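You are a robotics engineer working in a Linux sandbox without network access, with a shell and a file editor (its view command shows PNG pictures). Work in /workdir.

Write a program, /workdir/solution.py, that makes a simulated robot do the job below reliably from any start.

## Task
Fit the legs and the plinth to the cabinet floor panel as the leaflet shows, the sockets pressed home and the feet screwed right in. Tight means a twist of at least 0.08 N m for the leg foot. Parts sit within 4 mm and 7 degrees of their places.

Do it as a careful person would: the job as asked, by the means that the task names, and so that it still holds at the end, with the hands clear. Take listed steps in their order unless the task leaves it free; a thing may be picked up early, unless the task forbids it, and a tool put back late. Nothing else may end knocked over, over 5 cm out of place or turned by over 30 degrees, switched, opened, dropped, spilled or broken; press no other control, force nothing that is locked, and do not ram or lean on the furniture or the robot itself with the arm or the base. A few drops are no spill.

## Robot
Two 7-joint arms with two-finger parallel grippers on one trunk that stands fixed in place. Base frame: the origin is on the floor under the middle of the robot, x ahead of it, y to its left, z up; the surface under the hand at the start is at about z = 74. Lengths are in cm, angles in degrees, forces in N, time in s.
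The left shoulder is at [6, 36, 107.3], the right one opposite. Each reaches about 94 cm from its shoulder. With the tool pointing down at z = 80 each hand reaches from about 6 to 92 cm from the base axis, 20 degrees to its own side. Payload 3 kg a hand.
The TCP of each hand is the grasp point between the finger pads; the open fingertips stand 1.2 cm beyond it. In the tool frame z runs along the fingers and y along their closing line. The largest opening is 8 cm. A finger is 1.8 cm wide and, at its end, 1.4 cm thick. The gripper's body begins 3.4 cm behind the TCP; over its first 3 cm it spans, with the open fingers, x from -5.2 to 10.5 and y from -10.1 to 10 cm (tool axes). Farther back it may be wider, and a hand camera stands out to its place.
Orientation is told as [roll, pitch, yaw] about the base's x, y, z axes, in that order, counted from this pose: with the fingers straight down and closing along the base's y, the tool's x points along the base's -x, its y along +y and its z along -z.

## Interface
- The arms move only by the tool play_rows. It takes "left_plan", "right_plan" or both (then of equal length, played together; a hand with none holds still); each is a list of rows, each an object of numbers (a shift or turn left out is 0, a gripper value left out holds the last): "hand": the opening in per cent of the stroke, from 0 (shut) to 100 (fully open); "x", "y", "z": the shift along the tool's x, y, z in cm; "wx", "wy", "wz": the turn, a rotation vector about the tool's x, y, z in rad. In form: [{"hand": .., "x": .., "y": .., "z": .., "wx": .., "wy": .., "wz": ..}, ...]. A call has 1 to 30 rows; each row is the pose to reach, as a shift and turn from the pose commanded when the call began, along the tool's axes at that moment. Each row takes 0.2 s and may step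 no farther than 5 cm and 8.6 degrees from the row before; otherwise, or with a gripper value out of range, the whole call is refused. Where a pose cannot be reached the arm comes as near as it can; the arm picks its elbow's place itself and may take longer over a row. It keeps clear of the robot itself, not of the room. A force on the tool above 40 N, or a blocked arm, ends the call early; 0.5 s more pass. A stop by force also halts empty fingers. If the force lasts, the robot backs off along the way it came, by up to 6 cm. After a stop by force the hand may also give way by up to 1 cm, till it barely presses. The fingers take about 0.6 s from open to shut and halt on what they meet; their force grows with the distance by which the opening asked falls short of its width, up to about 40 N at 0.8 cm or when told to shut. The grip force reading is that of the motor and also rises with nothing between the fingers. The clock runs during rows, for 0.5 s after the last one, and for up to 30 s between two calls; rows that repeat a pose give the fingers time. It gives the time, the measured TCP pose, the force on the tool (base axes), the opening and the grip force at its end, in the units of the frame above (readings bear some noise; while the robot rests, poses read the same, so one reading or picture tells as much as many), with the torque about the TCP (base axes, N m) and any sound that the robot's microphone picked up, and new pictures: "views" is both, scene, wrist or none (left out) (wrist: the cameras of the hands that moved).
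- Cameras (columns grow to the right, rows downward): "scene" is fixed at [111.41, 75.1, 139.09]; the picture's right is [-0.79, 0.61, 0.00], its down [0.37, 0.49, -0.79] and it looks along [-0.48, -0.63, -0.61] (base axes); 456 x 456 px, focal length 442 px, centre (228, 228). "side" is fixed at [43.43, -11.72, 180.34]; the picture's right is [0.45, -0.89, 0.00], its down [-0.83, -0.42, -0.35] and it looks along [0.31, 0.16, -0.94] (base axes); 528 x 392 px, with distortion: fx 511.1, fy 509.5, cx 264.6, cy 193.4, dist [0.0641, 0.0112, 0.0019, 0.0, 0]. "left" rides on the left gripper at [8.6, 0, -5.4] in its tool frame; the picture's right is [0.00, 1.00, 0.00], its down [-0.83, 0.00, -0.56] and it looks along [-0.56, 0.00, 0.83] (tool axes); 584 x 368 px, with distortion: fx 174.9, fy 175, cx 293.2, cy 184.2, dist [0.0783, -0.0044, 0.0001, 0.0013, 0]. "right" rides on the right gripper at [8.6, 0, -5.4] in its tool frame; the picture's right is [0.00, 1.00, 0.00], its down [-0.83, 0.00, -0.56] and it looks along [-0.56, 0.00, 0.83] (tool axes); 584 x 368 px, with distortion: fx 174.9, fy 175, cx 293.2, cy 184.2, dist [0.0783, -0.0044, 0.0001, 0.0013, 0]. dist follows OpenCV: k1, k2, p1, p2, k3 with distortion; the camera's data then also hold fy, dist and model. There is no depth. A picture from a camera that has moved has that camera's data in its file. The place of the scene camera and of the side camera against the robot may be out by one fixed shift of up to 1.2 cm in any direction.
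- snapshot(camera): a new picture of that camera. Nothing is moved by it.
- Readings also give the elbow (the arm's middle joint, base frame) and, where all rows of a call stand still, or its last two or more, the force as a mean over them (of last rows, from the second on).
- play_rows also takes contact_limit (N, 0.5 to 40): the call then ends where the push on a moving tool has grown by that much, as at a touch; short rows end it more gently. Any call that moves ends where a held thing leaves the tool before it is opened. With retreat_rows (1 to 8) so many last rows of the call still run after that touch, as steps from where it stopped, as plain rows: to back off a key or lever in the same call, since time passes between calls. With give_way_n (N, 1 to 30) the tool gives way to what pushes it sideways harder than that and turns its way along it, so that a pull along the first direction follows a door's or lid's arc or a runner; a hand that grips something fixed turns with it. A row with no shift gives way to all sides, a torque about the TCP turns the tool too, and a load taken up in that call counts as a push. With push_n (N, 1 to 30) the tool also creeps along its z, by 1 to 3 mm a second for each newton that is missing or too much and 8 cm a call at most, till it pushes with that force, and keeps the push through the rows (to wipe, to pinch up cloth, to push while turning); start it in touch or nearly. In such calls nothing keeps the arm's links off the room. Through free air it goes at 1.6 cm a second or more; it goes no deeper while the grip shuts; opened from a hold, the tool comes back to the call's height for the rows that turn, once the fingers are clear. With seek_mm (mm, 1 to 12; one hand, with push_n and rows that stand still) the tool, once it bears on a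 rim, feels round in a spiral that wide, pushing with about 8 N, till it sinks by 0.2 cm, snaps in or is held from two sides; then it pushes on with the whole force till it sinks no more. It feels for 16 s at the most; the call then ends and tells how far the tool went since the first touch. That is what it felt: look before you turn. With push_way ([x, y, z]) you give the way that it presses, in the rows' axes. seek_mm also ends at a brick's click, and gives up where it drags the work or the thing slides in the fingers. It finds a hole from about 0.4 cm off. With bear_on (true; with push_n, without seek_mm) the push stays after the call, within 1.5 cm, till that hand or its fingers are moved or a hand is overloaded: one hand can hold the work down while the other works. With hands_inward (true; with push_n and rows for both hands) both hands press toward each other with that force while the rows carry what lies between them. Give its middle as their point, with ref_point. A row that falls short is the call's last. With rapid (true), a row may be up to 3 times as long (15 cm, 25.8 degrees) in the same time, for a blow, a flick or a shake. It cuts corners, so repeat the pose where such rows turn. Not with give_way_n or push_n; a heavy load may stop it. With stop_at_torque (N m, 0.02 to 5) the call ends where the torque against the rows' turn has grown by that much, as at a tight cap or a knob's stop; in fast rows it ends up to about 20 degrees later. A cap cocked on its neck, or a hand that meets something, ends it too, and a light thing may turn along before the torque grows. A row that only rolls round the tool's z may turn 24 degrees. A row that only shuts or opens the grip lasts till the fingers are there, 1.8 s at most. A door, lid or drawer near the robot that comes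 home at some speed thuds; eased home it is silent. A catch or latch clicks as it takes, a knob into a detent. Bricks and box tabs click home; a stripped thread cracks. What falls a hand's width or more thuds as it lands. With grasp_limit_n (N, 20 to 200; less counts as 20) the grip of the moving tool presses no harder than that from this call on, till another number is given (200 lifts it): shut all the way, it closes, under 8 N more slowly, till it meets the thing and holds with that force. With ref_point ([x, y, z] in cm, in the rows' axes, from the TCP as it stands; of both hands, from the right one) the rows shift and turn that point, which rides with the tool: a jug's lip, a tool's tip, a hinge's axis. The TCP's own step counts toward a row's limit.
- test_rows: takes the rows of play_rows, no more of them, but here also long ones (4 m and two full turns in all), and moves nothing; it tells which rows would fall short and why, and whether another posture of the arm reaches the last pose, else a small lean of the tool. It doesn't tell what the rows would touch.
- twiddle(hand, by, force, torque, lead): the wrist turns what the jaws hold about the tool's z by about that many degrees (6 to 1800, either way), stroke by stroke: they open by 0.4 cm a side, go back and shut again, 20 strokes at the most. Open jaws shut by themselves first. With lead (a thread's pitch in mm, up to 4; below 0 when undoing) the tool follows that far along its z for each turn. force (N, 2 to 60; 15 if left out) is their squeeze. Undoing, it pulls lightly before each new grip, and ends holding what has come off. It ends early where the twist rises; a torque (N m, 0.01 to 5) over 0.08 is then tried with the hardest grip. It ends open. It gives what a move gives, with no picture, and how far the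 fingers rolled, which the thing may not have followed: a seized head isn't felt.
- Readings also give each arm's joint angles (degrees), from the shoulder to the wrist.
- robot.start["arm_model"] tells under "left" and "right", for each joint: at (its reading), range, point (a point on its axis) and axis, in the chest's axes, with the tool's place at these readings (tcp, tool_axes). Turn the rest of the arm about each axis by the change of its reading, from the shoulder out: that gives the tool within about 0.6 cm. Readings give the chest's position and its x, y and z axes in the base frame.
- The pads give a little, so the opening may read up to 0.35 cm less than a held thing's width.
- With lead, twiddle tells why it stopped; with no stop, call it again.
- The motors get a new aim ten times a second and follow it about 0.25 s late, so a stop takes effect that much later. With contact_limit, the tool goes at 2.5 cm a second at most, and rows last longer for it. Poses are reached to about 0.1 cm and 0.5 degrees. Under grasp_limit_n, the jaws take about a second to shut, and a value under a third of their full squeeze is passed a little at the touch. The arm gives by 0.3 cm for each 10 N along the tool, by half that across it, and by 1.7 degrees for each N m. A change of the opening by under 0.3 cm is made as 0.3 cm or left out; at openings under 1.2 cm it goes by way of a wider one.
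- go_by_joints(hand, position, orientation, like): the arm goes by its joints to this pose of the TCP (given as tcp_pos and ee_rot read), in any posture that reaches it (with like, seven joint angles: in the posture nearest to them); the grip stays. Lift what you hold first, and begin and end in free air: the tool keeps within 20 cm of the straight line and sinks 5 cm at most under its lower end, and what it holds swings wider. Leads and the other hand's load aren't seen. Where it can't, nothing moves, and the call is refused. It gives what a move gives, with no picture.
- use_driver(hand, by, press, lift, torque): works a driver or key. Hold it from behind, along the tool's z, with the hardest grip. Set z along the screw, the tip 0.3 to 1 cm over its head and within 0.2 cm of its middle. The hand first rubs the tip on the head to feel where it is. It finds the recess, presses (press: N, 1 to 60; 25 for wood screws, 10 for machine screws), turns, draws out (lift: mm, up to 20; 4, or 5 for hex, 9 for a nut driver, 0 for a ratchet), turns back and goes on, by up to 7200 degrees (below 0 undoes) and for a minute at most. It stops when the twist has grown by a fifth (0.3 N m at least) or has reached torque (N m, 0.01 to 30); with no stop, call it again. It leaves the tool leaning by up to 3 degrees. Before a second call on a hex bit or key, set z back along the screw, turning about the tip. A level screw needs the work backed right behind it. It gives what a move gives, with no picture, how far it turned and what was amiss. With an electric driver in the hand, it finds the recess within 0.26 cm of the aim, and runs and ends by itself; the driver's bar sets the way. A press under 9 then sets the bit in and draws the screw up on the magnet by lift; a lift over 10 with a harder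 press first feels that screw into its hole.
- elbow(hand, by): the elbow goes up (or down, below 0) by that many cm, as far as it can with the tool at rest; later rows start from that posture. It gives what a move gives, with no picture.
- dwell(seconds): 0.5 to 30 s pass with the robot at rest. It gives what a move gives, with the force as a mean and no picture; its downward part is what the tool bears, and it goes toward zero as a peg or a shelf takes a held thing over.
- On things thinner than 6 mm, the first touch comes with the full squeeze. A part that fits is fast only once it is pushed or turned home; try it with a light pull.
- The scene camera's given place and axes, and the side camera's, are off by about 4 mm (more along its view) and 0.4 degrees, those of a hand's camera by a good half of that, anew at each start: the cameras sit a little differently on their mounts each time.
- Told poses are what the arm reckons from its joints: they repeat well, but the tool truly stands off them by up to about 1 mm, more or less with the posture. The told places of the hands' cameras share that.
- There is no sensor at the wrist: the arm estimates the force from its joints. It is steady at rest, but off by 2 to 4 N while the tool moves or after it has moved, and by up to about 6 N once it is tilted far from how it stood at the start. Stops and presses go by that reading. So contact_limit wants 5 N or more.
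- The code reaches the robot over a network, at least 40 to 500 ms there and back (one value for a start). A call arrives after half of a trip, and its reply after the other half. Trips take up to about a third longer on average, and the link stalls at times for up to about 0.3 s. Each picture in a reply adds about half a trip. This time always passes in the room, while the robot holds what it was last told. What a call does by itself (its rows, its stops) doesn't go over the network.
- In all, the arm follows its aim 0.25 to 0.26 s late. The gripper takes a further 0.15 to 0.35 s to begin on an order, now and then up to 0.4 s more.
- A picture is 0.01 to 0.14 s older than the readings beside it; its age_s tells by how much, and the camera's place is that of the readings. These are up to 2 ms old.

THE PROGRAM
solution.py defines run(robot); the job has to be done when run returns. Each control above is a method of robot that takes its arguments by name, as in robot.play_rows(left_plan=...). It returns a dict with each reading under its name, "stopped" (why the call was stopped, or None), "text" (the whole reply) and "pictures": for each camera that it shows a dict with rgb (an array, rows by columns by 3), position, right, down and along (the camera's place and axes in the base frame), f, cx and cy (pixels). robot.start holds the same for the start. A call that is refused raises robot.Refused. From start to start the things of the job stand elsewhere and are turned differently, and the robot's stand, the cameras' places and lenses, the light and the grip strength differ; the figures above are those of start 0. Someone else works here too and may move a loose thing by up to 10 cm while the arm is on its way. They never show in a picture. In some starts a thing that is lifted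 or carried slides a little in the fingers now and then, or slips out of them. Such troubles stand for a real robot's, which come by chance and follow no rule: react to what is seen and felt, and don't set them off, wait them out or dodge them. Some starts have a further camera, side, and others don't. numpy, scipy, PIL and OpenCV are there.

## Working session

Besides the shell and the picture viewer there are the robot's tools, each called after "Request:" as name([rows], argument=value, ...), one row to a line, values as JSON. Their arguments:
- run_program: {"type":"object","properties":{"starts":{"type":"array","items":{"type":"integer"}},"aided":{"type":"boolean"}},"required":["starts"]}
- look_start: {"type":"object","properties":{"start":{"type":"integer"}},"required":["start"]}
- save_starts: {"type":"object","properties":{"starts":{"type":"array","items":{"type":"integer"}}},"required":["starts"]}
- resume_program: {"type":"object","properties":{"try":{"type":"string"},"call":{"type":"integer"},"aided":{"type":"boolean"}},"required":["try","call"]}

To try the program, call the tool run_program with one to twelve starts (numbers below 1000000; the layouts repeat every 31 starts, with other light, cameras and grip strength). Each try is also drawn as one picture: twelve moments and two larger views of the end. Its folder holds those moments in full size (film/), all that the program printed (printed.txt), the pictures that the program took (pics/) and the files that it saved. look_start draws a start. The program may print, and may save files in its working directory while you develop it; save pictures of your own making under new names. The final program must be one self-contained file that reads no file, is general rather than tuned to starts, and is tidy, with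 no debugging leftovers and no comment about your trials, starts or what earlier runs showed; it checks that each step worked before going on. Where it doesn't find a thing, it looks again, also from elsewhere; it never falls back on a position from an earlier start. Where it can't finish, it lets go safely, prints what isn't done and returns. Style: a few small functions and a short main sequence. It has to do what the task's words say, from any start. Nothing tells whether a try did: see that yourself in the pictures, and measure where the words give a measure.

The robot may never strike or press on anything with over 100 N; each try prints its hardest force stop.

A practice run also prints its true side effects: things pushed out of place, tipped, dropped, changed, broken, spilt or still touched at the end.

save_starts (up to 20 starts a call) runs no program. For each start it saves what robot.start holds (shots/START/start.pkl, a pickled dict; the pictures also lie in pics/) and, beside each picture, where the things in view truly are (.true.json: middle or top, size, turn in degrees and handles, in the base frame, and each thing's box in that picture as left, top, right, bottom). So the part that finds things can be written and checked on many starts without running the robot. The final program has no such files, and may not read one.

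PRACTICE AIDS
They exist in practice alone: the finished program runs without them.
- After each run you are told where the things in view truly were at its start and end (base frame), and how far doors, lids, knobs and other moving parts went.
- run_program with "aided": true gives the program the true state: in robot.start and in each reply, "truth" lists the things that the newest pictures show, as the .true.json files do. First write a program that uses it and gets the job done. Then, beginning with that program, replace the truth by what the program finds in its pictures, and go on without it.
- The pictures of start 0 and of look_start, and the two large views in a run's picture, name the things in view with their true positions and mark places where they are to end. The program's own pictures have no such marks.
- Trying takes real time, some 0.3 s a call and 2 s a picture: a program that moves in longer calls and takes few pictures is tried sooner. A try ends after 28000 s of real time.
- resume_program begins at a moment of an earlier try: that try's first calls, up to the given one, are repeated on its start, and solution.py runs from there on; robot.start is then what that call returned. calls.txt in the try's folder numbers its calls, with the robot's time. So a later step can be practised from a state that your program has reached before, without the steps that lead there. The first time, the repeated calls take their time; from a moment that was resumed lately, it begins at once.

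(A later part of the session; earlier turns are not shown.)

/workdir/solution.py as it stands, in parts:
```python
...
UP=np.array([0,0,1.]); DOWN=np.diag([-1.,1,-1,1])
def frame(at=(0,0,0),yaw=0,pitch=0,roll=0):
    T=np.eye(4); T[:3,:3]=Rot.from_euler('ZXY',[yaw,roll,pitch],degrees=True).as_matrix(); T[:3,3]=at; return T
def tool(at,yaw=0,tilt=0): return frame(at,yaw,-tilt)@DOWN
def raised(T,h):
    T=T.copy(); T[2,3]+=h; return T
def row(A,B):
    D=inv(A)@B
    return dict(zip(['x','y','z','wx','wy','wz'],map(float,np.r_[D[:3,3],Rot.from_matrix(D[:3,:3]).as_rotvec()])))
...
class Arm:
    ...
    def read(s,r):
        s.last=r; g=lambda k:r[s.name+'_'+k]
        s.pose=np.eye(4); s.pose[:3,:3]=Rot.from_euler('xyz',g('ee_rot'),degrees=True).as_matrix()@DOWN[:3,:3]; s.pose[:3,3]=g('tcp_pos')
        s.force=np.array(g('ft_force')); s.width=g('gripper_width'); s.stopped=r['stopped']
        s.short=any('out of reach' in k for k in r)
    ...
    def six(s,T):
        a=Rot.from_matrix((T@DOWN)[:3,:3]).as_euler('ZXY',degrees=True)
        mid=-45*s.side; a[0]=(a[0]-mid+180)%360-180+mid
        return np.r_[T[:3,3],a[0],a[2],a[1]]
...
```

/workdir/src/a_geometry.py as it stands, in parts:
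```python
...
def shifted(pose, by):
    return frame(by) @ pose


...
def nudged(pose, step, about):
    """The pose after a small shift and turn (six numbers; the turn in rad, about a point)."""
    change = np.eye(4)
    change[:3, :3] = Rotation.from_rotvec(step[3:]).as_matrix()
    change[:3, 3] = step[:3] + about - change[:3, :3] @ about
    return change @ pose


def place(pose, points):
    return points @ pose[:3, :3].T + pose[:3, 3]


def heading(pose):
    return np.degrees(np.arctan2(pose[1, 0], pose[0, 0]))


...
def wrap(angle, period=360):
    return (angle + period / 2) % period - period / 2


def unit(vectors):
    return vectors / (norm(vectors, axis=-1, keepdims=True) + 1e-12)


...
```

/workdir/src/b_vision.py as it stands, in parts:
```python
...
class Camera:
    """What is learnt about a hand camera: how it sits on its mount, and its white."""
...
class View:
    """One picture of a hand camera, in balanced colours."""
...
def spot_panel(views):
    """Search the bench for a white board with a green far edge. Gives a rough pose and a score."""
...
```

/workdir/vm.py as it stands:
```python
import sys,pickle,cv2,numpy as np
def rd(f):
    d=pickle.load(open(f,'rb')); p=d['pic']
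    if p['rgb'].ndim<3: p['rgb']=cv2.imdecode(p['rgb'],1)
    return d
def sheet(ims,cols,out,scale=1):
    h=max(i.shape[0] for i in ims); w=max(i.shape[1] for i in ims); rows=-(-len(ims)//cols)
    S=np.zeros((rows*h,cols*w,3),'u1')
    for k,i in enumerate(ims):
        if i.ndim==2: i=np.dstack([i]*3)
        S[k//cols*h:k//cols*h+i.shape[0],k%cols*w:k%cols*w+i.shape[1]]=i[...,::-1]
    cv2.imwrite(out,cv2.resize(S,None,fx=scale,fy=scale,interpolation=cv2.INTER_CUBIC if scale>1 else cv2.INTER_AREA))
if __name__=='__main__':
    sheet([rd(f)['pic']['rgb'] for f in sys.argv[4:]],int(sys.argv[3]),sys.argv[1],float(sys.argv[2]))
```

View /workdir/v/a.png

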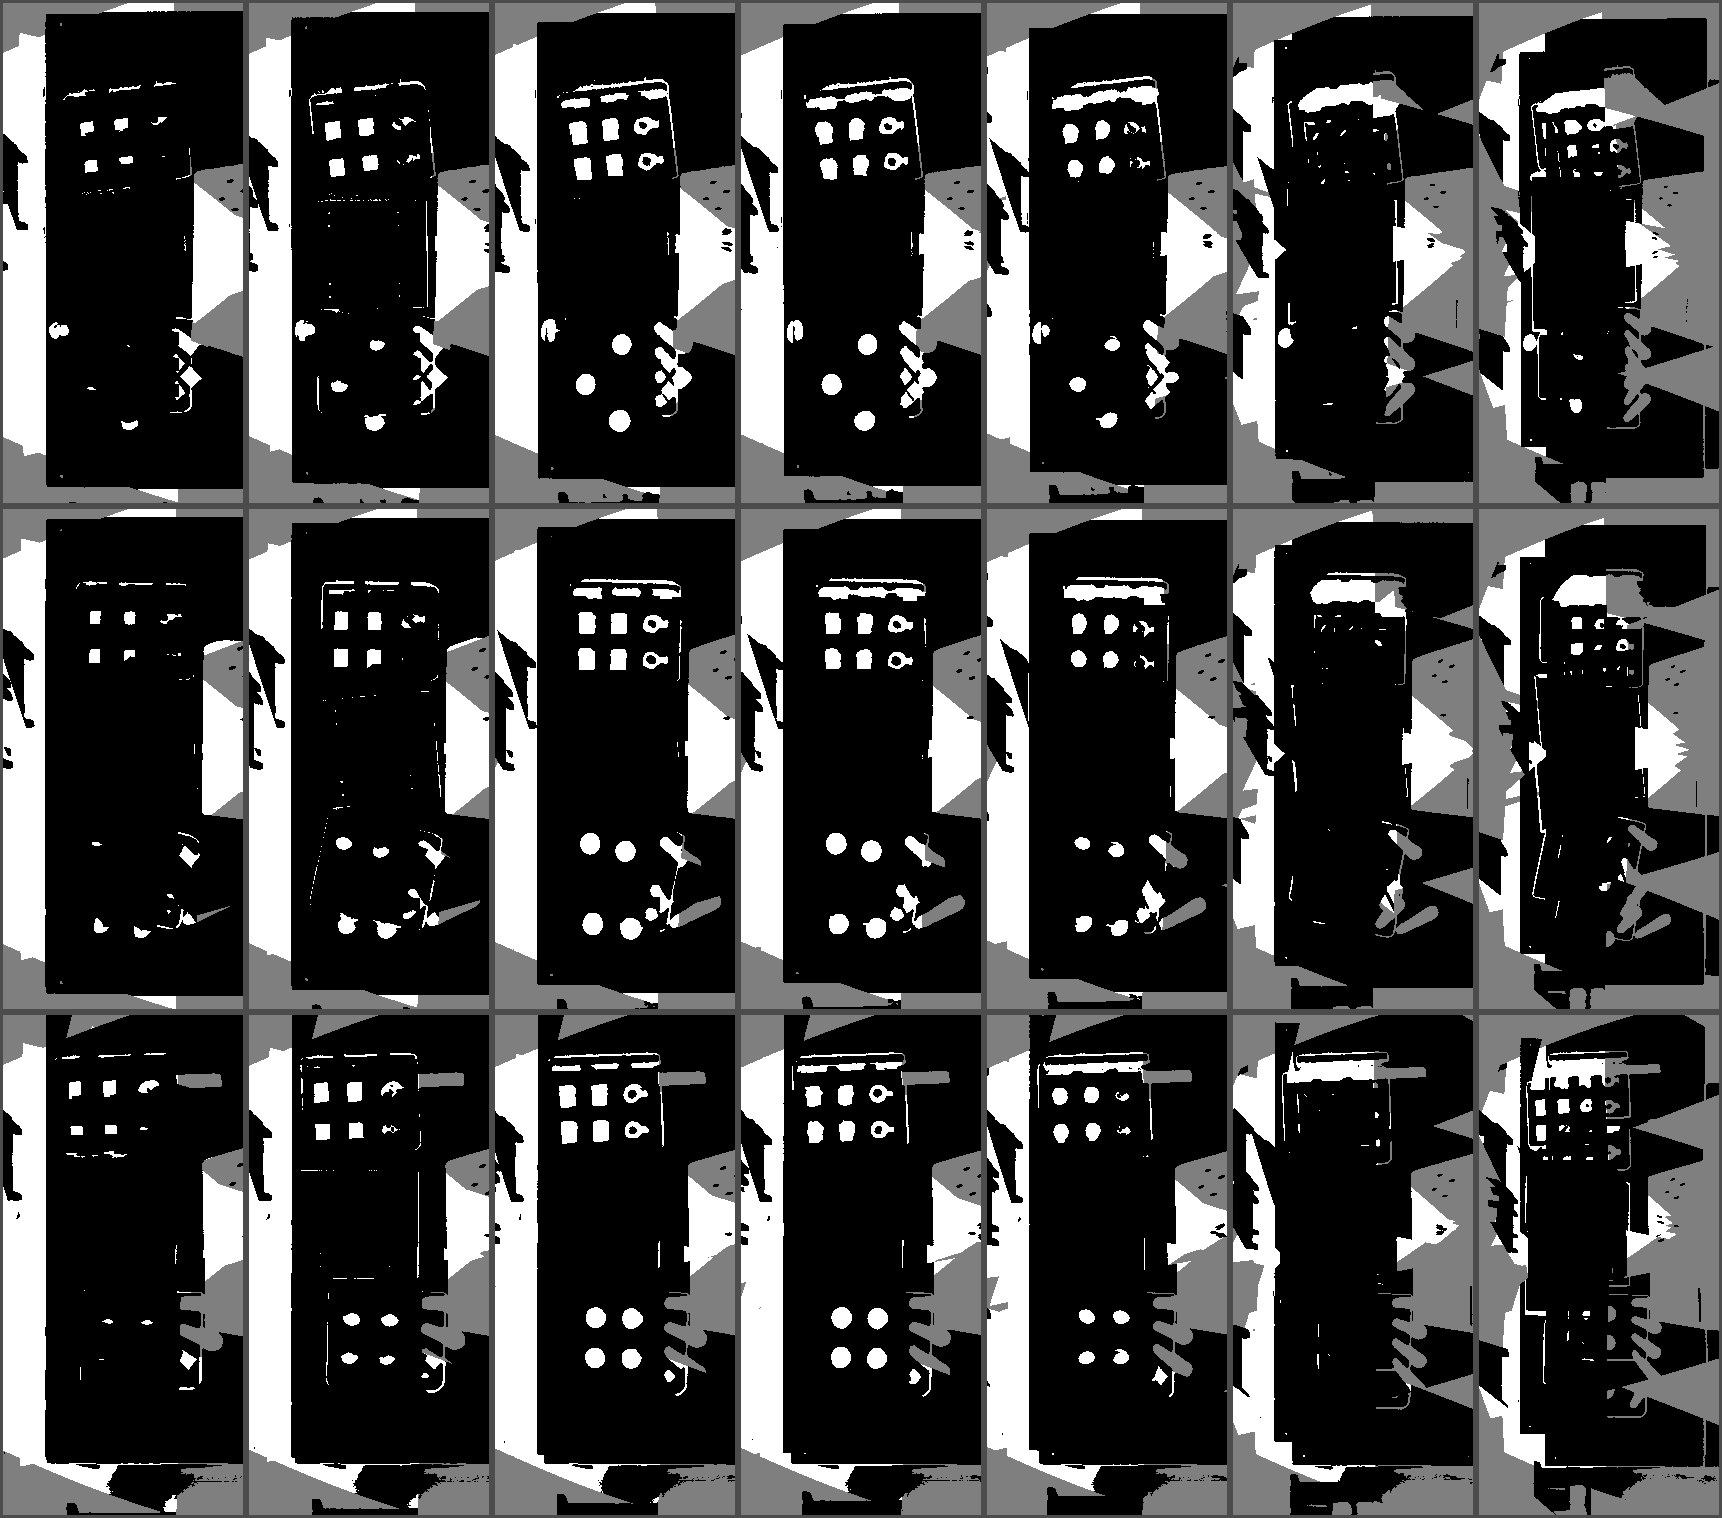

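```bash
cd /workdir && cat > src/c_arm.py <<'EOF'
# ---------------------------------------------------------------- moving

class Arm:
    """One arm, moved to poses of the base frame."""
    STRETCH, HAND_LENGTH, WRIST_OFFSET = 71.9, 20.7, 8.8

    def __init__(self, robot, name):
        self.robot, self.name = robot, name
        self.side = 1 if name == 'left' else -1
        self.shoulder = np.add(robot.start['chest position'], robot.start['arm_model'][name]['point'][0])
        self.rest = tool((48, 46 * self.side, 103))
        self.camera = Camera()
        self.note(robot.start)
        self.aim = self.pose

    def note(self, reply):
        """Take in the readings of a reply."""
        self.reply = reply
        self.pose = frame(reply[f'{self.name}_tcp_pos'])
        self.pose[:3, :3] = Rotation.from_euler('xyz', reply[f'{self.name}_ee_rot'], degrees=True).as_matrix()
        self.pose = self.aim = self.pose @ FINGERS_DOWN
        self.width = reply[f'{self.name}_gripper_width']
        self.force = np.array(reply[f'{self.name}_ft_force'])

    def bearing(self, at):
        return np.degrees(np.arctan2(*(at - self.shoulder)[1::-1]))

    def slack(self, pose):
        """How much farther the arm could stretch at this pose."""
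        wrist = place(pose, -self.HAND_LENGTH * UP) - self.shoulder
        along = wrist @ pose[:3, 2]
        return self.STRETCH - np.hypot(along, np.sqrt(wrist @ wrist - along ** 2) - self.WRIST_OFFSET)

    def split(self, pose):
        """A pose as place, lean (a rotation vector) and the wrist's roll from its mid-range."""
        swing = unit(np.cross(-UP, pose[:3, 2])) * np.degrees(np.arccos(np.clip(-pose[2, 2], -1, 1)))
        level = Rotation.from_rotvec(-swing, degrees=True).as_matrix() @ (pose @ FINGERS_DOWN)[:3, :3]
        return np.r_[pose[:3, 3], swing[:2], wrap(heading(level) - self.bearing(pose[:3, 3]) + 45 * self.side)]

    def join(self, six):
        pose = tool(six[:3], six[5] + self.bearing(six[:3]) - 45 * self.side)
        return nudged(pose, np.radians([0, 0, 0, six[3], six[4], 0]), six[:3])

    def way(self, start, goals, step=4.5, turn=7.5):
        """Poses from the start through the goals, in steps short enough for a row."""
        poses = []
        for a, b in itertools.pairwise(map(self.split, [start, *goals])):
            change = b - a
            spin = abs(change[5] + self.bearing(b[:3]) - self.bearing(a[:3])) + norm(change[3:5])
            count = int(max(norm(change[:3]) / step, spin / turn)) + 1
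            poses += [self.join(six) for six in np.linspace(a, b, count + 1)[1:]]
        return poses

    def rows(self, poses, width=None):
        rows = []
        for pose in poses:
            change = inv(self.aim) @ pose
            numbers = np.r_[change[:3, 3], Rotation.from_matrix(change[:3, :3]).as_rotvec()]
            rows.append(dict(zip(('x', 'y', 'z', 'wx', 'wy', 'wz'), numbers.tolist())))
            if width is not None:
                rows[-1]['hand'] = min(100.0, width / 0.08)
        return {f'{self.name}_plan': rows}

    def play(self, poses, width=None, **options):
        """Play one call of rows; false if it ended early."""
        self.note(self.robot.play_rows(**self.rows(poses, width), **options))
        return not self.reply['stopped'] and not any('out of reach' in key for key in self.reply)

    def go(self, *goals, step=4.5, **options):
        poses = self.way(self.pose, goals, step)
        return all(self.play(poses[i:i + 20], **options) for i in range(0, len(poses), 20))

    def grip(self, width):
        self.play([self.aim] * 2, width)

    def look(self):
        return View(self.robot.snapshot(camera=self.name)['pictures'][self.name], self.camera)
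EOF
cat > devlog.py <<'EOF'


# ---- development only: keep every picture with the truth
import pickle as _pickle, sys as _sys
_LOG=[]
def _look(self):
    r=self.robot.snapshot(camera=self.name); p=dict(r['pictures'][self.name]); v=View(p,self.camera)
    p['rgb']=cv2.imencode('.png',p['rgb'])[1]; t=r.get('truth'); v.truth=(t['things'] if isinstance(t,dict) else t) or []
    tag=_sys._getframe(1).f_code.co_name.strip('<>')
    _LOG.append(v)
    _pickle.dump(dict(tag=tag,hand=self.name,pic=p,pose=self.pose,width=self.width,truth=t,mount=self.camera.mount,white=self.camera.white,time=self.reply['time_s']),open(f'v{len(_LOG):03d}_{tag}.pkl','wb'))
    return v
Arm.look=_look
EOF
cat > e10.py <<'EOF'

def panel(A,P):
    s=A.side
    for d,y in (((-3,4*s,20),0),((-3,7*s,17),-75*s),((-6,2*s,17),-170*s),((-3,2*s,17),70*s)):
        T=tool(place(P,np.array(d,float)),y)
        while A.slack(T)<1.5: T=shifted(T,unit((A.shoulder-T[:3,3])*[1,1,0]))
        if not A.go(T): print('fail',d,y,A.reply['text'][-300:])
        yield A.look()
def tray(A):
    s=A.side; yc=44 if s>0 else -21
    for at,y in (((72,yc-13*s,104),60*s),((72,yc+2*s,105),0),((74,yc+14*s,104),-65*s),((80,yc+2*s,105),-175*s)):
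        if not A.go(tool(at,y)): print('fail',at,y,A.reply['text'][-300:])
        yield A.look()
def run(robot):
    L,R=Arm(robot,'left'),Arm(robot,'right')
    for A in (L,R): A.go(A.rest)
    P=None
    for A in (L,R):
        V=list(tray(A))
        if P is None: P,sc=spot_panel(V); print(P[:3,3],sc)
        A.go(tool([62,22*A.side+8,103]))
        V+=list(panel(A,P))
        A.go(raised(A.pose,9),A.rest)
    if abs(P[1,3]-10.8)<.5 and abs(P[0,3]-69.9)<.6:
        print(robot.test_rows(**R.rows(R.way(R.pose,[tool([84,-20,100],0,25),tool([84,-20,84],0,25),tool([80,20,100],30,25),tool([95,20,86],30,25)],30,60))))
        print(robot.test_rows(**R.rows(R.way(R.pose,[tool([64,-20,100],0,25),tool([60,-20,80],0,60)],30,60))))
        print(robot.test_rows(**R.rows(R.way(R.pose,[tool([64,-20,100],0,25)],30,60))))
        L.go(tool([62,12,92])); 
        for at,y in (([62,-22,104],90),):
            R.go(tool(at,y,20)); R.look()
        L.go(tool([62,12,92],90)); R.look()
        L.go(tool([62,12,92],-90)); R.look()
EOF
cat > mk.sh <<'EOF'
#!/bin/bash
# mk.sh [extra files]: solution.py = src/* + extras
cd /workdir; python3 - "$@" <<'PY'
import sys,glob
open('solution.py','w').write('\n\n'.join(open(f).read() for f in sorted(glob.glob('src/*.py')))+''.join(open(f).read() for f in sys.argv[1:]))
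PY
python3 -m py_compile solution.py && wc -l solution.py
EOF
chmod +x mk.sh; ./mk.sh devlog.py e10.py
```

```text
465 solution.py
```

Request:
run_program(starts=[0,4,6,17,25,8], aided=true)

```text
start 0: the program ran to its end; ended at 110 s after 53 calls; force stops 0; side effects: none; picture: runs/012_start0/film.png
truly, at the start (base frame, cm): cabinet floor panel middle [69.9, 10.8, 74.9], turned -86.0 degrees; leg tube middle [86.5, -13.9, 80.2], turned -100.0 degrees; leg tube middle [85.4, -19.8, 80.2], turned -100.0 degrees; leg tube middle [84.3, -25.7, 80.2], turned -100.0 degrees; leg tube middle [83.2, -31.6, 80.2], turned -100.0 degrees; plinth clip middle [81.3, 44.1, 77.1], turned -80.0 degrees; plinth clip middle [82.9, 35.3, 77.1], turned -80.0 degrees; plinth middle [72.7, 49.7, 83.6], turned 10.0 degrees; leg socket middle [64.7, 41.1, 77.1], turned -80.0 degrees; leg foot middle [67.5, -14.5, 76.1], turned -100.0 degrees; leg socket middle [66.3, 32.2, 77.1], turned -80.0 degrees; leg foot middle [68.9, -35.0, 75.8], turned -85.0 degrees; leg socket middle [72.5, 42.5, 77.1], turned -80.0 degrees; leg foot middle [76.4, -16.1, 76.1], turned -100.0 degrees; leg socket middle [74.2, 33.7, 77.1], turned -80.0 degrees; leg foot middle [65.7, -24.3, 76.1], turned -123.0 degrees
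truly, at the end (base frame, cm): cabinet floor panel middle [69.9, 10.8, 74.9], turned -86.0 degrees; leg tube middle [86.5, -13.9, 80.2], turned -100.0 degrees; leg tube middle [85.4, -19.8, 80.2], turned -100.0 degrees; leg tube middle [84.3, -25.7, 80.2], turned -100.0 degrees; leg tube middle [83.2, -31.6, 80.2], turned -100.0 degrees; plinth clip middle [81.3, 44.1, 77.1], turned -80.0 degrees; plinth clip middle [82.9, 35.3, 77.1], turned -80.0 degrees; plinth middle [72.7, 49.7, 83.6], turned 10.0 degrees; leg socket middle [64.7, 41.1, 77.1], turned -80.0 degrees; leg foot middle [67.5, -14.5, 76.1], turned -100.0 degrees; leg socket middle [66.3, 32.2, 77.1], turned -80.0 degrees; leg foot middle [68.9, -35.0, 75.8], turned -85.0 degrees; leg socket middle [72.5, 42.5, 77.1], turned -80.0 degrees; leg foot middle [76.4, -16.1, 76.1], turned -100.0 degrees; leg socket middle [74.2, 33.7, 77.1], turned -80.0 degrees; leg foot middle [65.7, -24.3, 76.1], turned -123.0 degrees
socket', 'centre': [74.2, 33.7, 77.1], 'size': [5.6, 4.4, 3.7], 'yaw': -80.0, 'tilt': 0, 'foot_top_z': [75.3, 79.0]}, {'name': 'leg foot', 'centre': [65.7, -24.3, 76.1], 'size': [5.4, 5.4, 3.5], 'yaw': -123.0, 'tilt': 0, 'foot_top_z': [74.4, 77.9]}], 'pictures': {}}
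{'stopped': None, 'text': 'every row is in reach', 'every row is in reach': '', 'truth': [{'name': 'cabinet floor panel', 'centre': [69.9, 10.8, 74.9], 'size': [26.4, 29.2, 1.8], 'yaw': -86.0, 'tilt': 0, 'foot_top_z': [74.0, 75.8]}, {'name': 'leg tube', 'centre': [86.5, -13.9, 80.2], 'size': [3.2, 3.2, 11.6], 'yaw': -100.0, 'tilt': 0, 'foot_top_z': [74.4, 86.0]}, {'name': 'leg tube', 'centre': [85.4, -19.8, 80.2], 'size': [3.2, 3.2, 11.6], 'yaw': -100.0, 'tilt': 0, 'foot_top_z': [74.4, 86.0]}, {'name': 'leg tube', 'centre': [84.3, -25.7, 80.2], 'size': [3.2, 3.2, 11.6], 'yaw': -100.0, 'tilt': 0, 'foot_top_z': [74.4, 86.0]}, {'name': 'leg tube', 'centre': [83.2, -31.6, 80.2], 'size': [3.2, 3.2, 11.6], 'yaw': -100.0, 'tilt': 0, 'foot_top_z': [74.4, 86.0]}, {'name': 'plinth clip', 'centre': [81.3, 44.1, 77.1], 'size': [4.1, 5.8, 1.4], 'yaw': -80.0, 'tilt': 0, 'foot_top_z': [76.4, 77.8]}, {'name': 'plinth clip', 'centre': [82.9, 35.3, 77.1], 'size': [4.1, 5.8, 1.4], 'yaw': -80.0, 'tilt': 0, 'foot_top_z': [76.4, 77.8]}, {'name': 'plinth', 'centre': [72.7, 49.7, 83.6], 'size': [26.4, 2.5, 14.5], 'yaw': 10.0, 'tilt': 0, 'foot_top_z': [76.4, 90.9]}, {'name': 'leg socket', 'centre': [64.7, 41.1, 77.1], 'size': [5.6, 4.4, 3.7], 'yaw': -80.0, 'tilt': 0, 'foot_top_z': [75.3, 79.0]}, {'name': 'leg foot', 'centre': [67.5, -14.5, 76.1], 'size': [5.4, 5.4, 3.5], 'yaw': -100.0, 'tilt': 0, 'foot_top_z': [74.4, 77.9]}, {'name': 'leg socket', 'centre': [66.3, 32.2, 77.1], 'size': [5.6, 4.4, 3.7], 'yaw': -80.0, 'tilt': 0, 'foot_top_z': [75.3, 79.0]}, {'name': 'leg foot', 'centre': [68.9, -35.0, 75.8], 'size': [5.4, 5.4, 3.5], 'yaw': -85.0, 'tilt': 55, 'foot_top_z': [72.2, 79.4]}, {'name': 'leg socket', 'centre': [72.5, 42.5, 77.1], 'size': [5.6, 4.4, 3.7], 'yaw': -80.0, 'tilt': 0, 'foot_top_z':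 [75.3, 79.0]}, {'name': 'leg foot', 'centre': [76.4, -16.1, 76.1], 'size': [5.4, 5.4, 3.5], 'yaw': -100.0, 'tilt': 0, 'foot_top_z': [74.4, 77.9]}, {'name': 'leg socket', 'centre': [74.2, 33.7, 77.1], 'size': [5.6, 4.4, 3.7], 'yaw': -80.0, 'tilt': 0, 'foot_top_z': [75.3, 79.0]}, {'name': 'leg foot', 'centre': [65.7, -24.3, 76.1], 'size': [5.4, 5.4, 3.5], 'yaw': -123.0, 'tilt': 0, 'foot_top_z': [74.4, 77.9]}], 'pictures': {}}

start 4: the program ran to its end; ended at 81 s after 42 calls; force stops 0; side effects: none; picture: runs/012_start4/film.png
truly, at the start (base frame, cm): cabinet floor panel middle [71.7, 7.1, 74.9], turned -89.0 degrees; leg tube middle [83.0, -11.5, 80.2], turned -90.0 degrees; leg tube middle [83.0, -17.5, 80.2], turned -90.0 degrees; leg tube middle [83.0, -23.5, 80.2], turned -90.0 degrees; leg tube middle [83.0, -29.5, 80.2], turned -90.0 degrees; plinth clip middle [79.6, 39.4, 77.1], turned -83.0 degrees; plinth clip middle [80.7, 30.4, 77.1], turned -83.0 degrees; plinth middle [71.5, 45.6, 83.6], turned 7.0 degrees; leg socket middle [62.9, 37.4, 77.1], turned -83.0 degrees; leg foot middle [56.3, -11.8, 75.8], turned -126.0 degrees; leg socket middle [63.9, 28.5, 77.1], turned -83.0 degrees; leg foot middle [64.5, -25.5, 76.1], turned -90.0 degrees; leg socket middle [70.8, 38.3, 77.1], turned -83.0 degrees; leg foot middle [73.5, -15.5, 76.1], turned -90.0 degrees; leg socket middle [71.9, 29.4, 77.1], turned -83.0 degrees; leg foot middle [72.9, -34.5, 75.8], turned -170.0 degrees
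truly, at the end (base frame, cm): cabinet floor panel middle [71.7, 7.1, 74.9], turned -89.0 degrees; leg tube middle [83.0, -11.5, 80.2], turned -90.0 degrees; leg tube middle [83.0, -17.5, 80.2], turned -90.0 degrees; leg tube middle [83.0, -23.5, 80.2], turned -90.0 degrees; leg tube middle [83.0, -29.5, 80.2], turned -90.0 degrees; plinth clip middle [79.6, 39.4, 77.1], turned -83.0 degrees; plinth clip middle [80.7, 30.4, 77.1], turned -83.0 degrees; plinth middle [71.5, 45.6, 83.6], turned 7.0 degrees; leg socket middle [62.9, 37.4, 77.1], turned -83.0 degrees; leg foot middle [56.3, -11.8, 75.8], turned -126.0 degrees; leg socket middle [63.9, 28.5, 77.1], turned -83.0 degrees; leg foot middle [64.5, -25.5, 76.1], turned -90.0 degrees; leg socket middle [70.8, 38.3, 77.1], turned -83.0 degrees; leg foot middle [73.5, -15.5, 76.1], turned -90.0 degrees; leg socket middle [71.9, 29.4, 77.1], turned -83.0 degrees; leg foot middle [72.9, -34.5, 75.8], turned -170.0 degrees
[71.2  7.  75.8] 0.9999312630647587

start 6: the program ran to its end; ended at 80 s after 42 calls; force stops 0; side effects: none; picture: runs/012_start6/film.png
truly, at the start (base frame, cm): cabinet floor panel middle [74.1, 9.7, 74.9], turned -85.0 degrees; leg tube middle [84.7, -13.8, 80.2], turned -102.0 degrees; leg tube middle [88.4, -32.8, 79.8], turned -127.0 degrees; leg tube middle [82.2, -25.5, 80.2], turned -102.0 degrees; leg tube middle [80.9, -31.4, 80.2], turned -102.0 degrees; plinth clip middle [81.8, 41.0, 77.1], turned -91.0 degrees; plinth clip middle [81.7, 32.0, 77.1], turned -91.0 degrees; plinth middle [74.6, 48.2, 83.6], turned -1.0 degrees; leg socket middle [65.0, 41.3, 77.1], turned -91.0 degrees; leg foot middle [65.7, -13.8, 76.1], turned -102.0 degrees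; leg socket middle [64.8, 32.3, 77.1], turned -91.0 degrees; leg foot middle [75.9, -35.0, 75.8], turned 70.0 degrees; leg socket middle [73.0, 41.2, 77.1], turned -91.0 degrees; leg foot middle [74.5, -15.7, 76.1], turned -102.0 degrees; leg socket middle [72.8, 32.2, 77.1], turned -91.0 degrees; leg foot middle [66.3, -33.9, 75.7], turned 137.0 degrees
truly, at the end (base frame, cm): cabinet floor panel middle [74.1, 9.7, 74.9], turned -85.0 degrees; leg tube middle [84.7, -13.8, 80.2], turned -102.0 degrees; leg tube middle [88.4, -32.8, 79.8], turned -127.0 degrees; leg tube middle [82.2, -25.5, 80.2], turned -102.0 degrees; leg tube middle [80.9, -31.4, 80.2], turned -102.0 degrees; plinth clip middle [81.8, 41.0, 77.1], turned -91.0 degrees; plinth clip middle [81.7, 32.0, 77.1], turned -91.0 degrees; plinth middle [74.6, 48.2, 83.6], turned -1.0 degrees; leg socket middle [65.0, 41.3, 77.1], turned -91.0 degrees; leg foot middle [65.7, -13.8, 76.1], turned -102.0 degrees; leg socket middle [64.8, 32.3, 77.1], turned -91.0 degrees; leg foot middle [75.9, -35.0, 75.8], turned 70.0 degrees; leg socket middle [73.0, 41.2, 77.1], turned -91.0 degrees; leg foot middle [74.5, -15.7, 76.1], turned -102.0 degrees; leg socket middle [72.8, 32.2, 77.1], turned -91.0 degrees; leg foot middle [66.3, -33.9, 75.7], turned 137.0 degrees
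[74.   9.8 75.8] 0.9952430480884181

start 17: the program ran to its end; ended at 95 s after 42 calls; force stops 0; side effects: none; picture: runs/012_start17/film.png
truly, at the start (base frame, cm): cabinet floor panel middle [71.2, 8.1, 74.9], turned -88.0 degrees; leg tube middle [85.6, -13.1, 80.2], turned -94.0 degrees; leg tube middle [85.2, -19.0, 80.2], turned -94.0 degrees; leg tube middle [84.8, -25.0, 80.2], turned -94.0 degrees; leg tube middle [84.4, -31.0, 80.2], turned -94.0 degrees; plinth clip middle [81.8, 40.3, 77.1], turned -82.0 degrees; plinth clip middle [83.0, 31.4, 77.1], turned -82.0 degrees; plinth middle [73.5, 46.3, 83.6], turned 8.0 degrees; leg socket middle [65.1, 38.0, 77.1], turned -82.0 degrees; leg foot middle [66.8, -15.9, 76.1], turned -94.0 degrees; leg socket middle [66.3, 29.1, 77.1], turned -82.0 degrees; leg foot middle [64.8, -33.7, 75.8], turned 8.0 degrees; leg socket middle [73.0, 39.1, 77.1], turned -82.0 degrees; leg foot middle [75.8, -16.4, 76.1], turned -94.0 degrees; leg socket middle [74.2, 30.2, 77.1], turned -82.0 degrees; leg foot middle [75.2, -26.4, 76.1], turned -94.0 degrees
truly, at the end (base frame, cm): cabinet floor panel middle [71.2, 8.1, 74.9], turned -88.0 degrees; leg tube middle [85.6, -13.1, 80.2], turned -94.0 degrees; leg tube middle [85.2, -19.0, 80.2], turned -94.0 degrees; leg tube middle [84.8, -25.0, 80.2], turned -94.0 degrees; leg tube middle [84.4, -31.0, 80.2], turned -94.0 degrees; plinth clip middle [81.8, 40.3, 77.1], turned -82.0 degrees; plinth clip middle [83.0, 31.4, 77.1], turned -82.0 degrees; plinth middle [73.5, 46.3, 83.6], turned 8.0 degrees; leg socket middle [65.1, 38.0, 77.1], turned -82.0 degrees; leg foot middle [66.8, -15.9, 76.1], turned -94.0 degrees;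 leg socket middle [66.3, 29.1, 77.1], turned -82.0 degrees; leg foot middle [64.8, -33.7, 75.8], turned 8.0 degrees; leg socket middle [73.0, 39.1, 77.1], turned -82.0 degrees; leg foot middle [75.8, -16.4, 76.1], turned -94.0 degrees; leg socket middle [74.2, 30.2, 77.1], turned -82.0 degrees; leg foot middle [75.2, -26.4, 76.1], turned -94.0 degrees
[70.8  8.2 75.8] 0.9884037809323571

start 25: the program ran to its end; ended at 82 s after 42 calls; force stops 0; side effects: none; picture: runs/012_start25/film.png
truly, at the start (base frame, cm): cabinet floor panel middle [69.4, 17.5, 74.9], turned -90.0 degrees; leg tube middle [85.6, -2.1, 80.2], turned -91.0 degrees; leg tube middle [85.5, -8.1, 80.2], turned -91.0 degrees; leg tube middle [85.4, -14.1, 80.2], turned -91.0 degrees; leg tube middle [85.3, -20.1, 80.2], turned -91.0 degrees; plinth clip middle [76.9, 50.2, 77.1], turned -88.0 degrees; plinth clip middle [77.2, 41.2, 77.1], turned -88.0 degrees; plinth middle [69.2, 57.0, 83.6], turned 2.0 degrees; leg socket middle [60.0, 49.5, 77.1], turned -88.0 degrees; leg foot middle [67.1, -5.7, 76.1], turned -91.0 degrees; leg socket middle [60.4, 40.5, 77.1], turned -88.0 degrees; leg foot middle [66.9, -15.7, 76.1], turned -91.0 degrees; leg socket middle [68.0, 49.8, 77.1], turned -88.0 degrees; leg foot middle [76.1, -5.9, 76.1], turned -91.0 degrees; leg socket middle [68.4, 40.8, 77.1], turned -88.0 degrees; leg foot middle [75.9, -15.9, 76.1], turned -91.0 degrees
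truly, at the end (base frame, cm): cabinet floor panel middle [69.4, 17.5, 74.9], turned -90.0 degrees; leg tube middle [85.6, -2.1, 80.2], turned -91.0 degrees; leg tube middle [85.5, -8.1, 80.2], turned -91.0 degrees; leg tube middle [85.4, -14.1, 80.2], turned -91.0 degrees; leg tube middle [85.3, -20.1, 80.2], turned -91.0 degrees; plinth clip middle [76.9, 50.2, 77.1], turned -88.0 degrees; plinth clip middle [77.2, 41.2, 77.1], turned -88.0 degrees; plinth middle [69.2, 57.0, 83.6], turned 2.0 degrees; leg socket middle [60.0, 49.5, 77.1], turned -88.0 degrees; leg foot middle [67.1, -5.7, 76.1], turned -91.0 degrees; leg socket middle [60.4, 40.5, 77.1], turned -88.0 degrees; leg foot middle [66.9, -15.7, 76.1], turned -91.0 degrees; leg socket middle [68.0, 49.8, 77.1], turned -88.0 degrees; leg foot middle [76.1, -5.9, 76.1], turned -91.0 degrees; leg socket middle [68.4, 40.8, 77.1], turned -88.0 degrees; leg foot middle [75.9, -15.9, 76.1], turned -91.0 degrees
[69.2 17.4 75.8] 0.9684138146953449

start 8: the program ran to its end; ended at 80 s after 42 calls; force stops 0; side effects: none; picture: runs/012_start8/film.png
truly, at the start (base frame, cm): cabinet floor panel middle [69.2, 7.0, 74.9], turned -92.0 degrees; leg tube middle [85.0, -11.7, 80.2], turned -90.0 degrees; leg tube middle [85.1, -17.7, 80.2], turned -90.0 degrees; leg tube middle [85.1, -23.7, 80.2], turned -90.0 degrees; leg tube middle [85.2, -29.7, 80.2], turned -90.0 degrees; plinth clip middle [79.1, 39.5, 77.1], turned -106.0 degrees; plinth clip middle [76.5, 30.9, 77.1], turned -106.0 degrees; plinth middle [74.0, 48.4, 83.6], turned -16.0 degrees; leg socket middle [62.9, 44.3, 77.1], turned -106.0 degrees; leg foot middle [66.6, -15.8, 76.1], turned -90.0 degrees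; leg socket middle [60.4, 35.6, 77.1], turned -106.0 degrees; leg foot middle [73.2, -35.2, 75.8], turned -140.0 degrees; leg socket middle [70.6, 42.0, 77.1], turned -106.0 degrees; leg foot middle [75.6, -15.8, 76.1], turned -90.0 degrees; leg socket middle [68.0, 33.4, 77.1], turned -106.0 degrees; leg foot middle [75.6, -25.8, 76.1], turned -90.0 degrees
truly, at the end (base frame, cm): cabinet floor panel middle [69.2, 7.0, 74.9], turned -92.0 degrees; leg tube middle [85.0, -11.7, 80.2], turned -90.0 degrees; leg tube middle [85.1, -17.7, 80.2], turned -90.0 degrees; leg tube middle [85.1, -23.7, 80.2], turned -90.0 degrees; leg tube middle [85.2, -29.7, 80.2], turned -90.0 degrees; plinth clip middle [79.1, 39.5, 77.1], turned -106.0 degrees; plinth clip middle [76.5, 30.9, 77.1], turned -106.0 degrees; plinth middle [74.0, 48.4, 83.6], turned -16.0 degrees; leg socket middle [62.9, 44.3, 77.1], turned -106.0 degrees; leg foot middle [66.6, -15.8, 76.1], turned -90.0 degrees; leg socket middle [60.4, 35.6, 77.1], turned -106.0 degrees; leg foot middle [73.2, -35.2, 75.8], turned -140.0 degrees; leg socket middle [70.6, 42.0, 77.1], turned -106.0 degrees; leg foot middle [75.6, -15.8, 76.1], turned -90.0 degrees; leg socket middle [68.0, 33.4, 77.1], turned -106.0 degrees; leg foot middle [75.6, -25.8, 76.1], turned -90.0 degrees
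[69.2  7.  75.8] 0.8862249267597994
```

```bash
cd /workdir; sed "s/'truth': .*//" runs/012_start0/printed.txt | cut -c1-900; ls runs/012_start0; python3 vm.py v/a.png 1 3 runs/012_start0/v00{1,2,3,4,9}*.pkl runs/012_start0/v01{0,1,2,7,8,9}*.pkl
```

```text
[70.  11.  75.8] 0.959000039845705
{'stopped': None, 'text': 'right hand would fall short: row 5, 6 (row 5: the arm is stretched; short by 9.9 cm and 7.0 degrees; no clear posture reaches the last pose from here)', 'right hand would fall short': 'row 5, 6 (row 5: the arm is stretched; short by 9.9 cm and 7.0 degrees; no clear posture reaches the last pose from here)', 
{'stopped': None, 'text': 'every row is in reach', 'every row is in reach': '', 
{'stopped': None, 'text': 'every row is in reach', 'every row is in reach': '', 
calls.txt
film
film.png
pics
printed.txt
solution.py
v001_tray.pkl
v002_tray.pkl
v003_tray.pkl
v004_tray.pkl
v005_panel.pkl
v006_panel.pkl
v007_panel.pkl
v008_panel.pkl
v009_tray.pkl
v010_tray.pkl
v011_tray.pkl
v012_tray.pkl
v013_panel.pkl
v014_panel.pkl
v015_panel.pkl
v016_panel.pkl
v017_run.pkl
v018_run.pkl
v019_run.pkl
```

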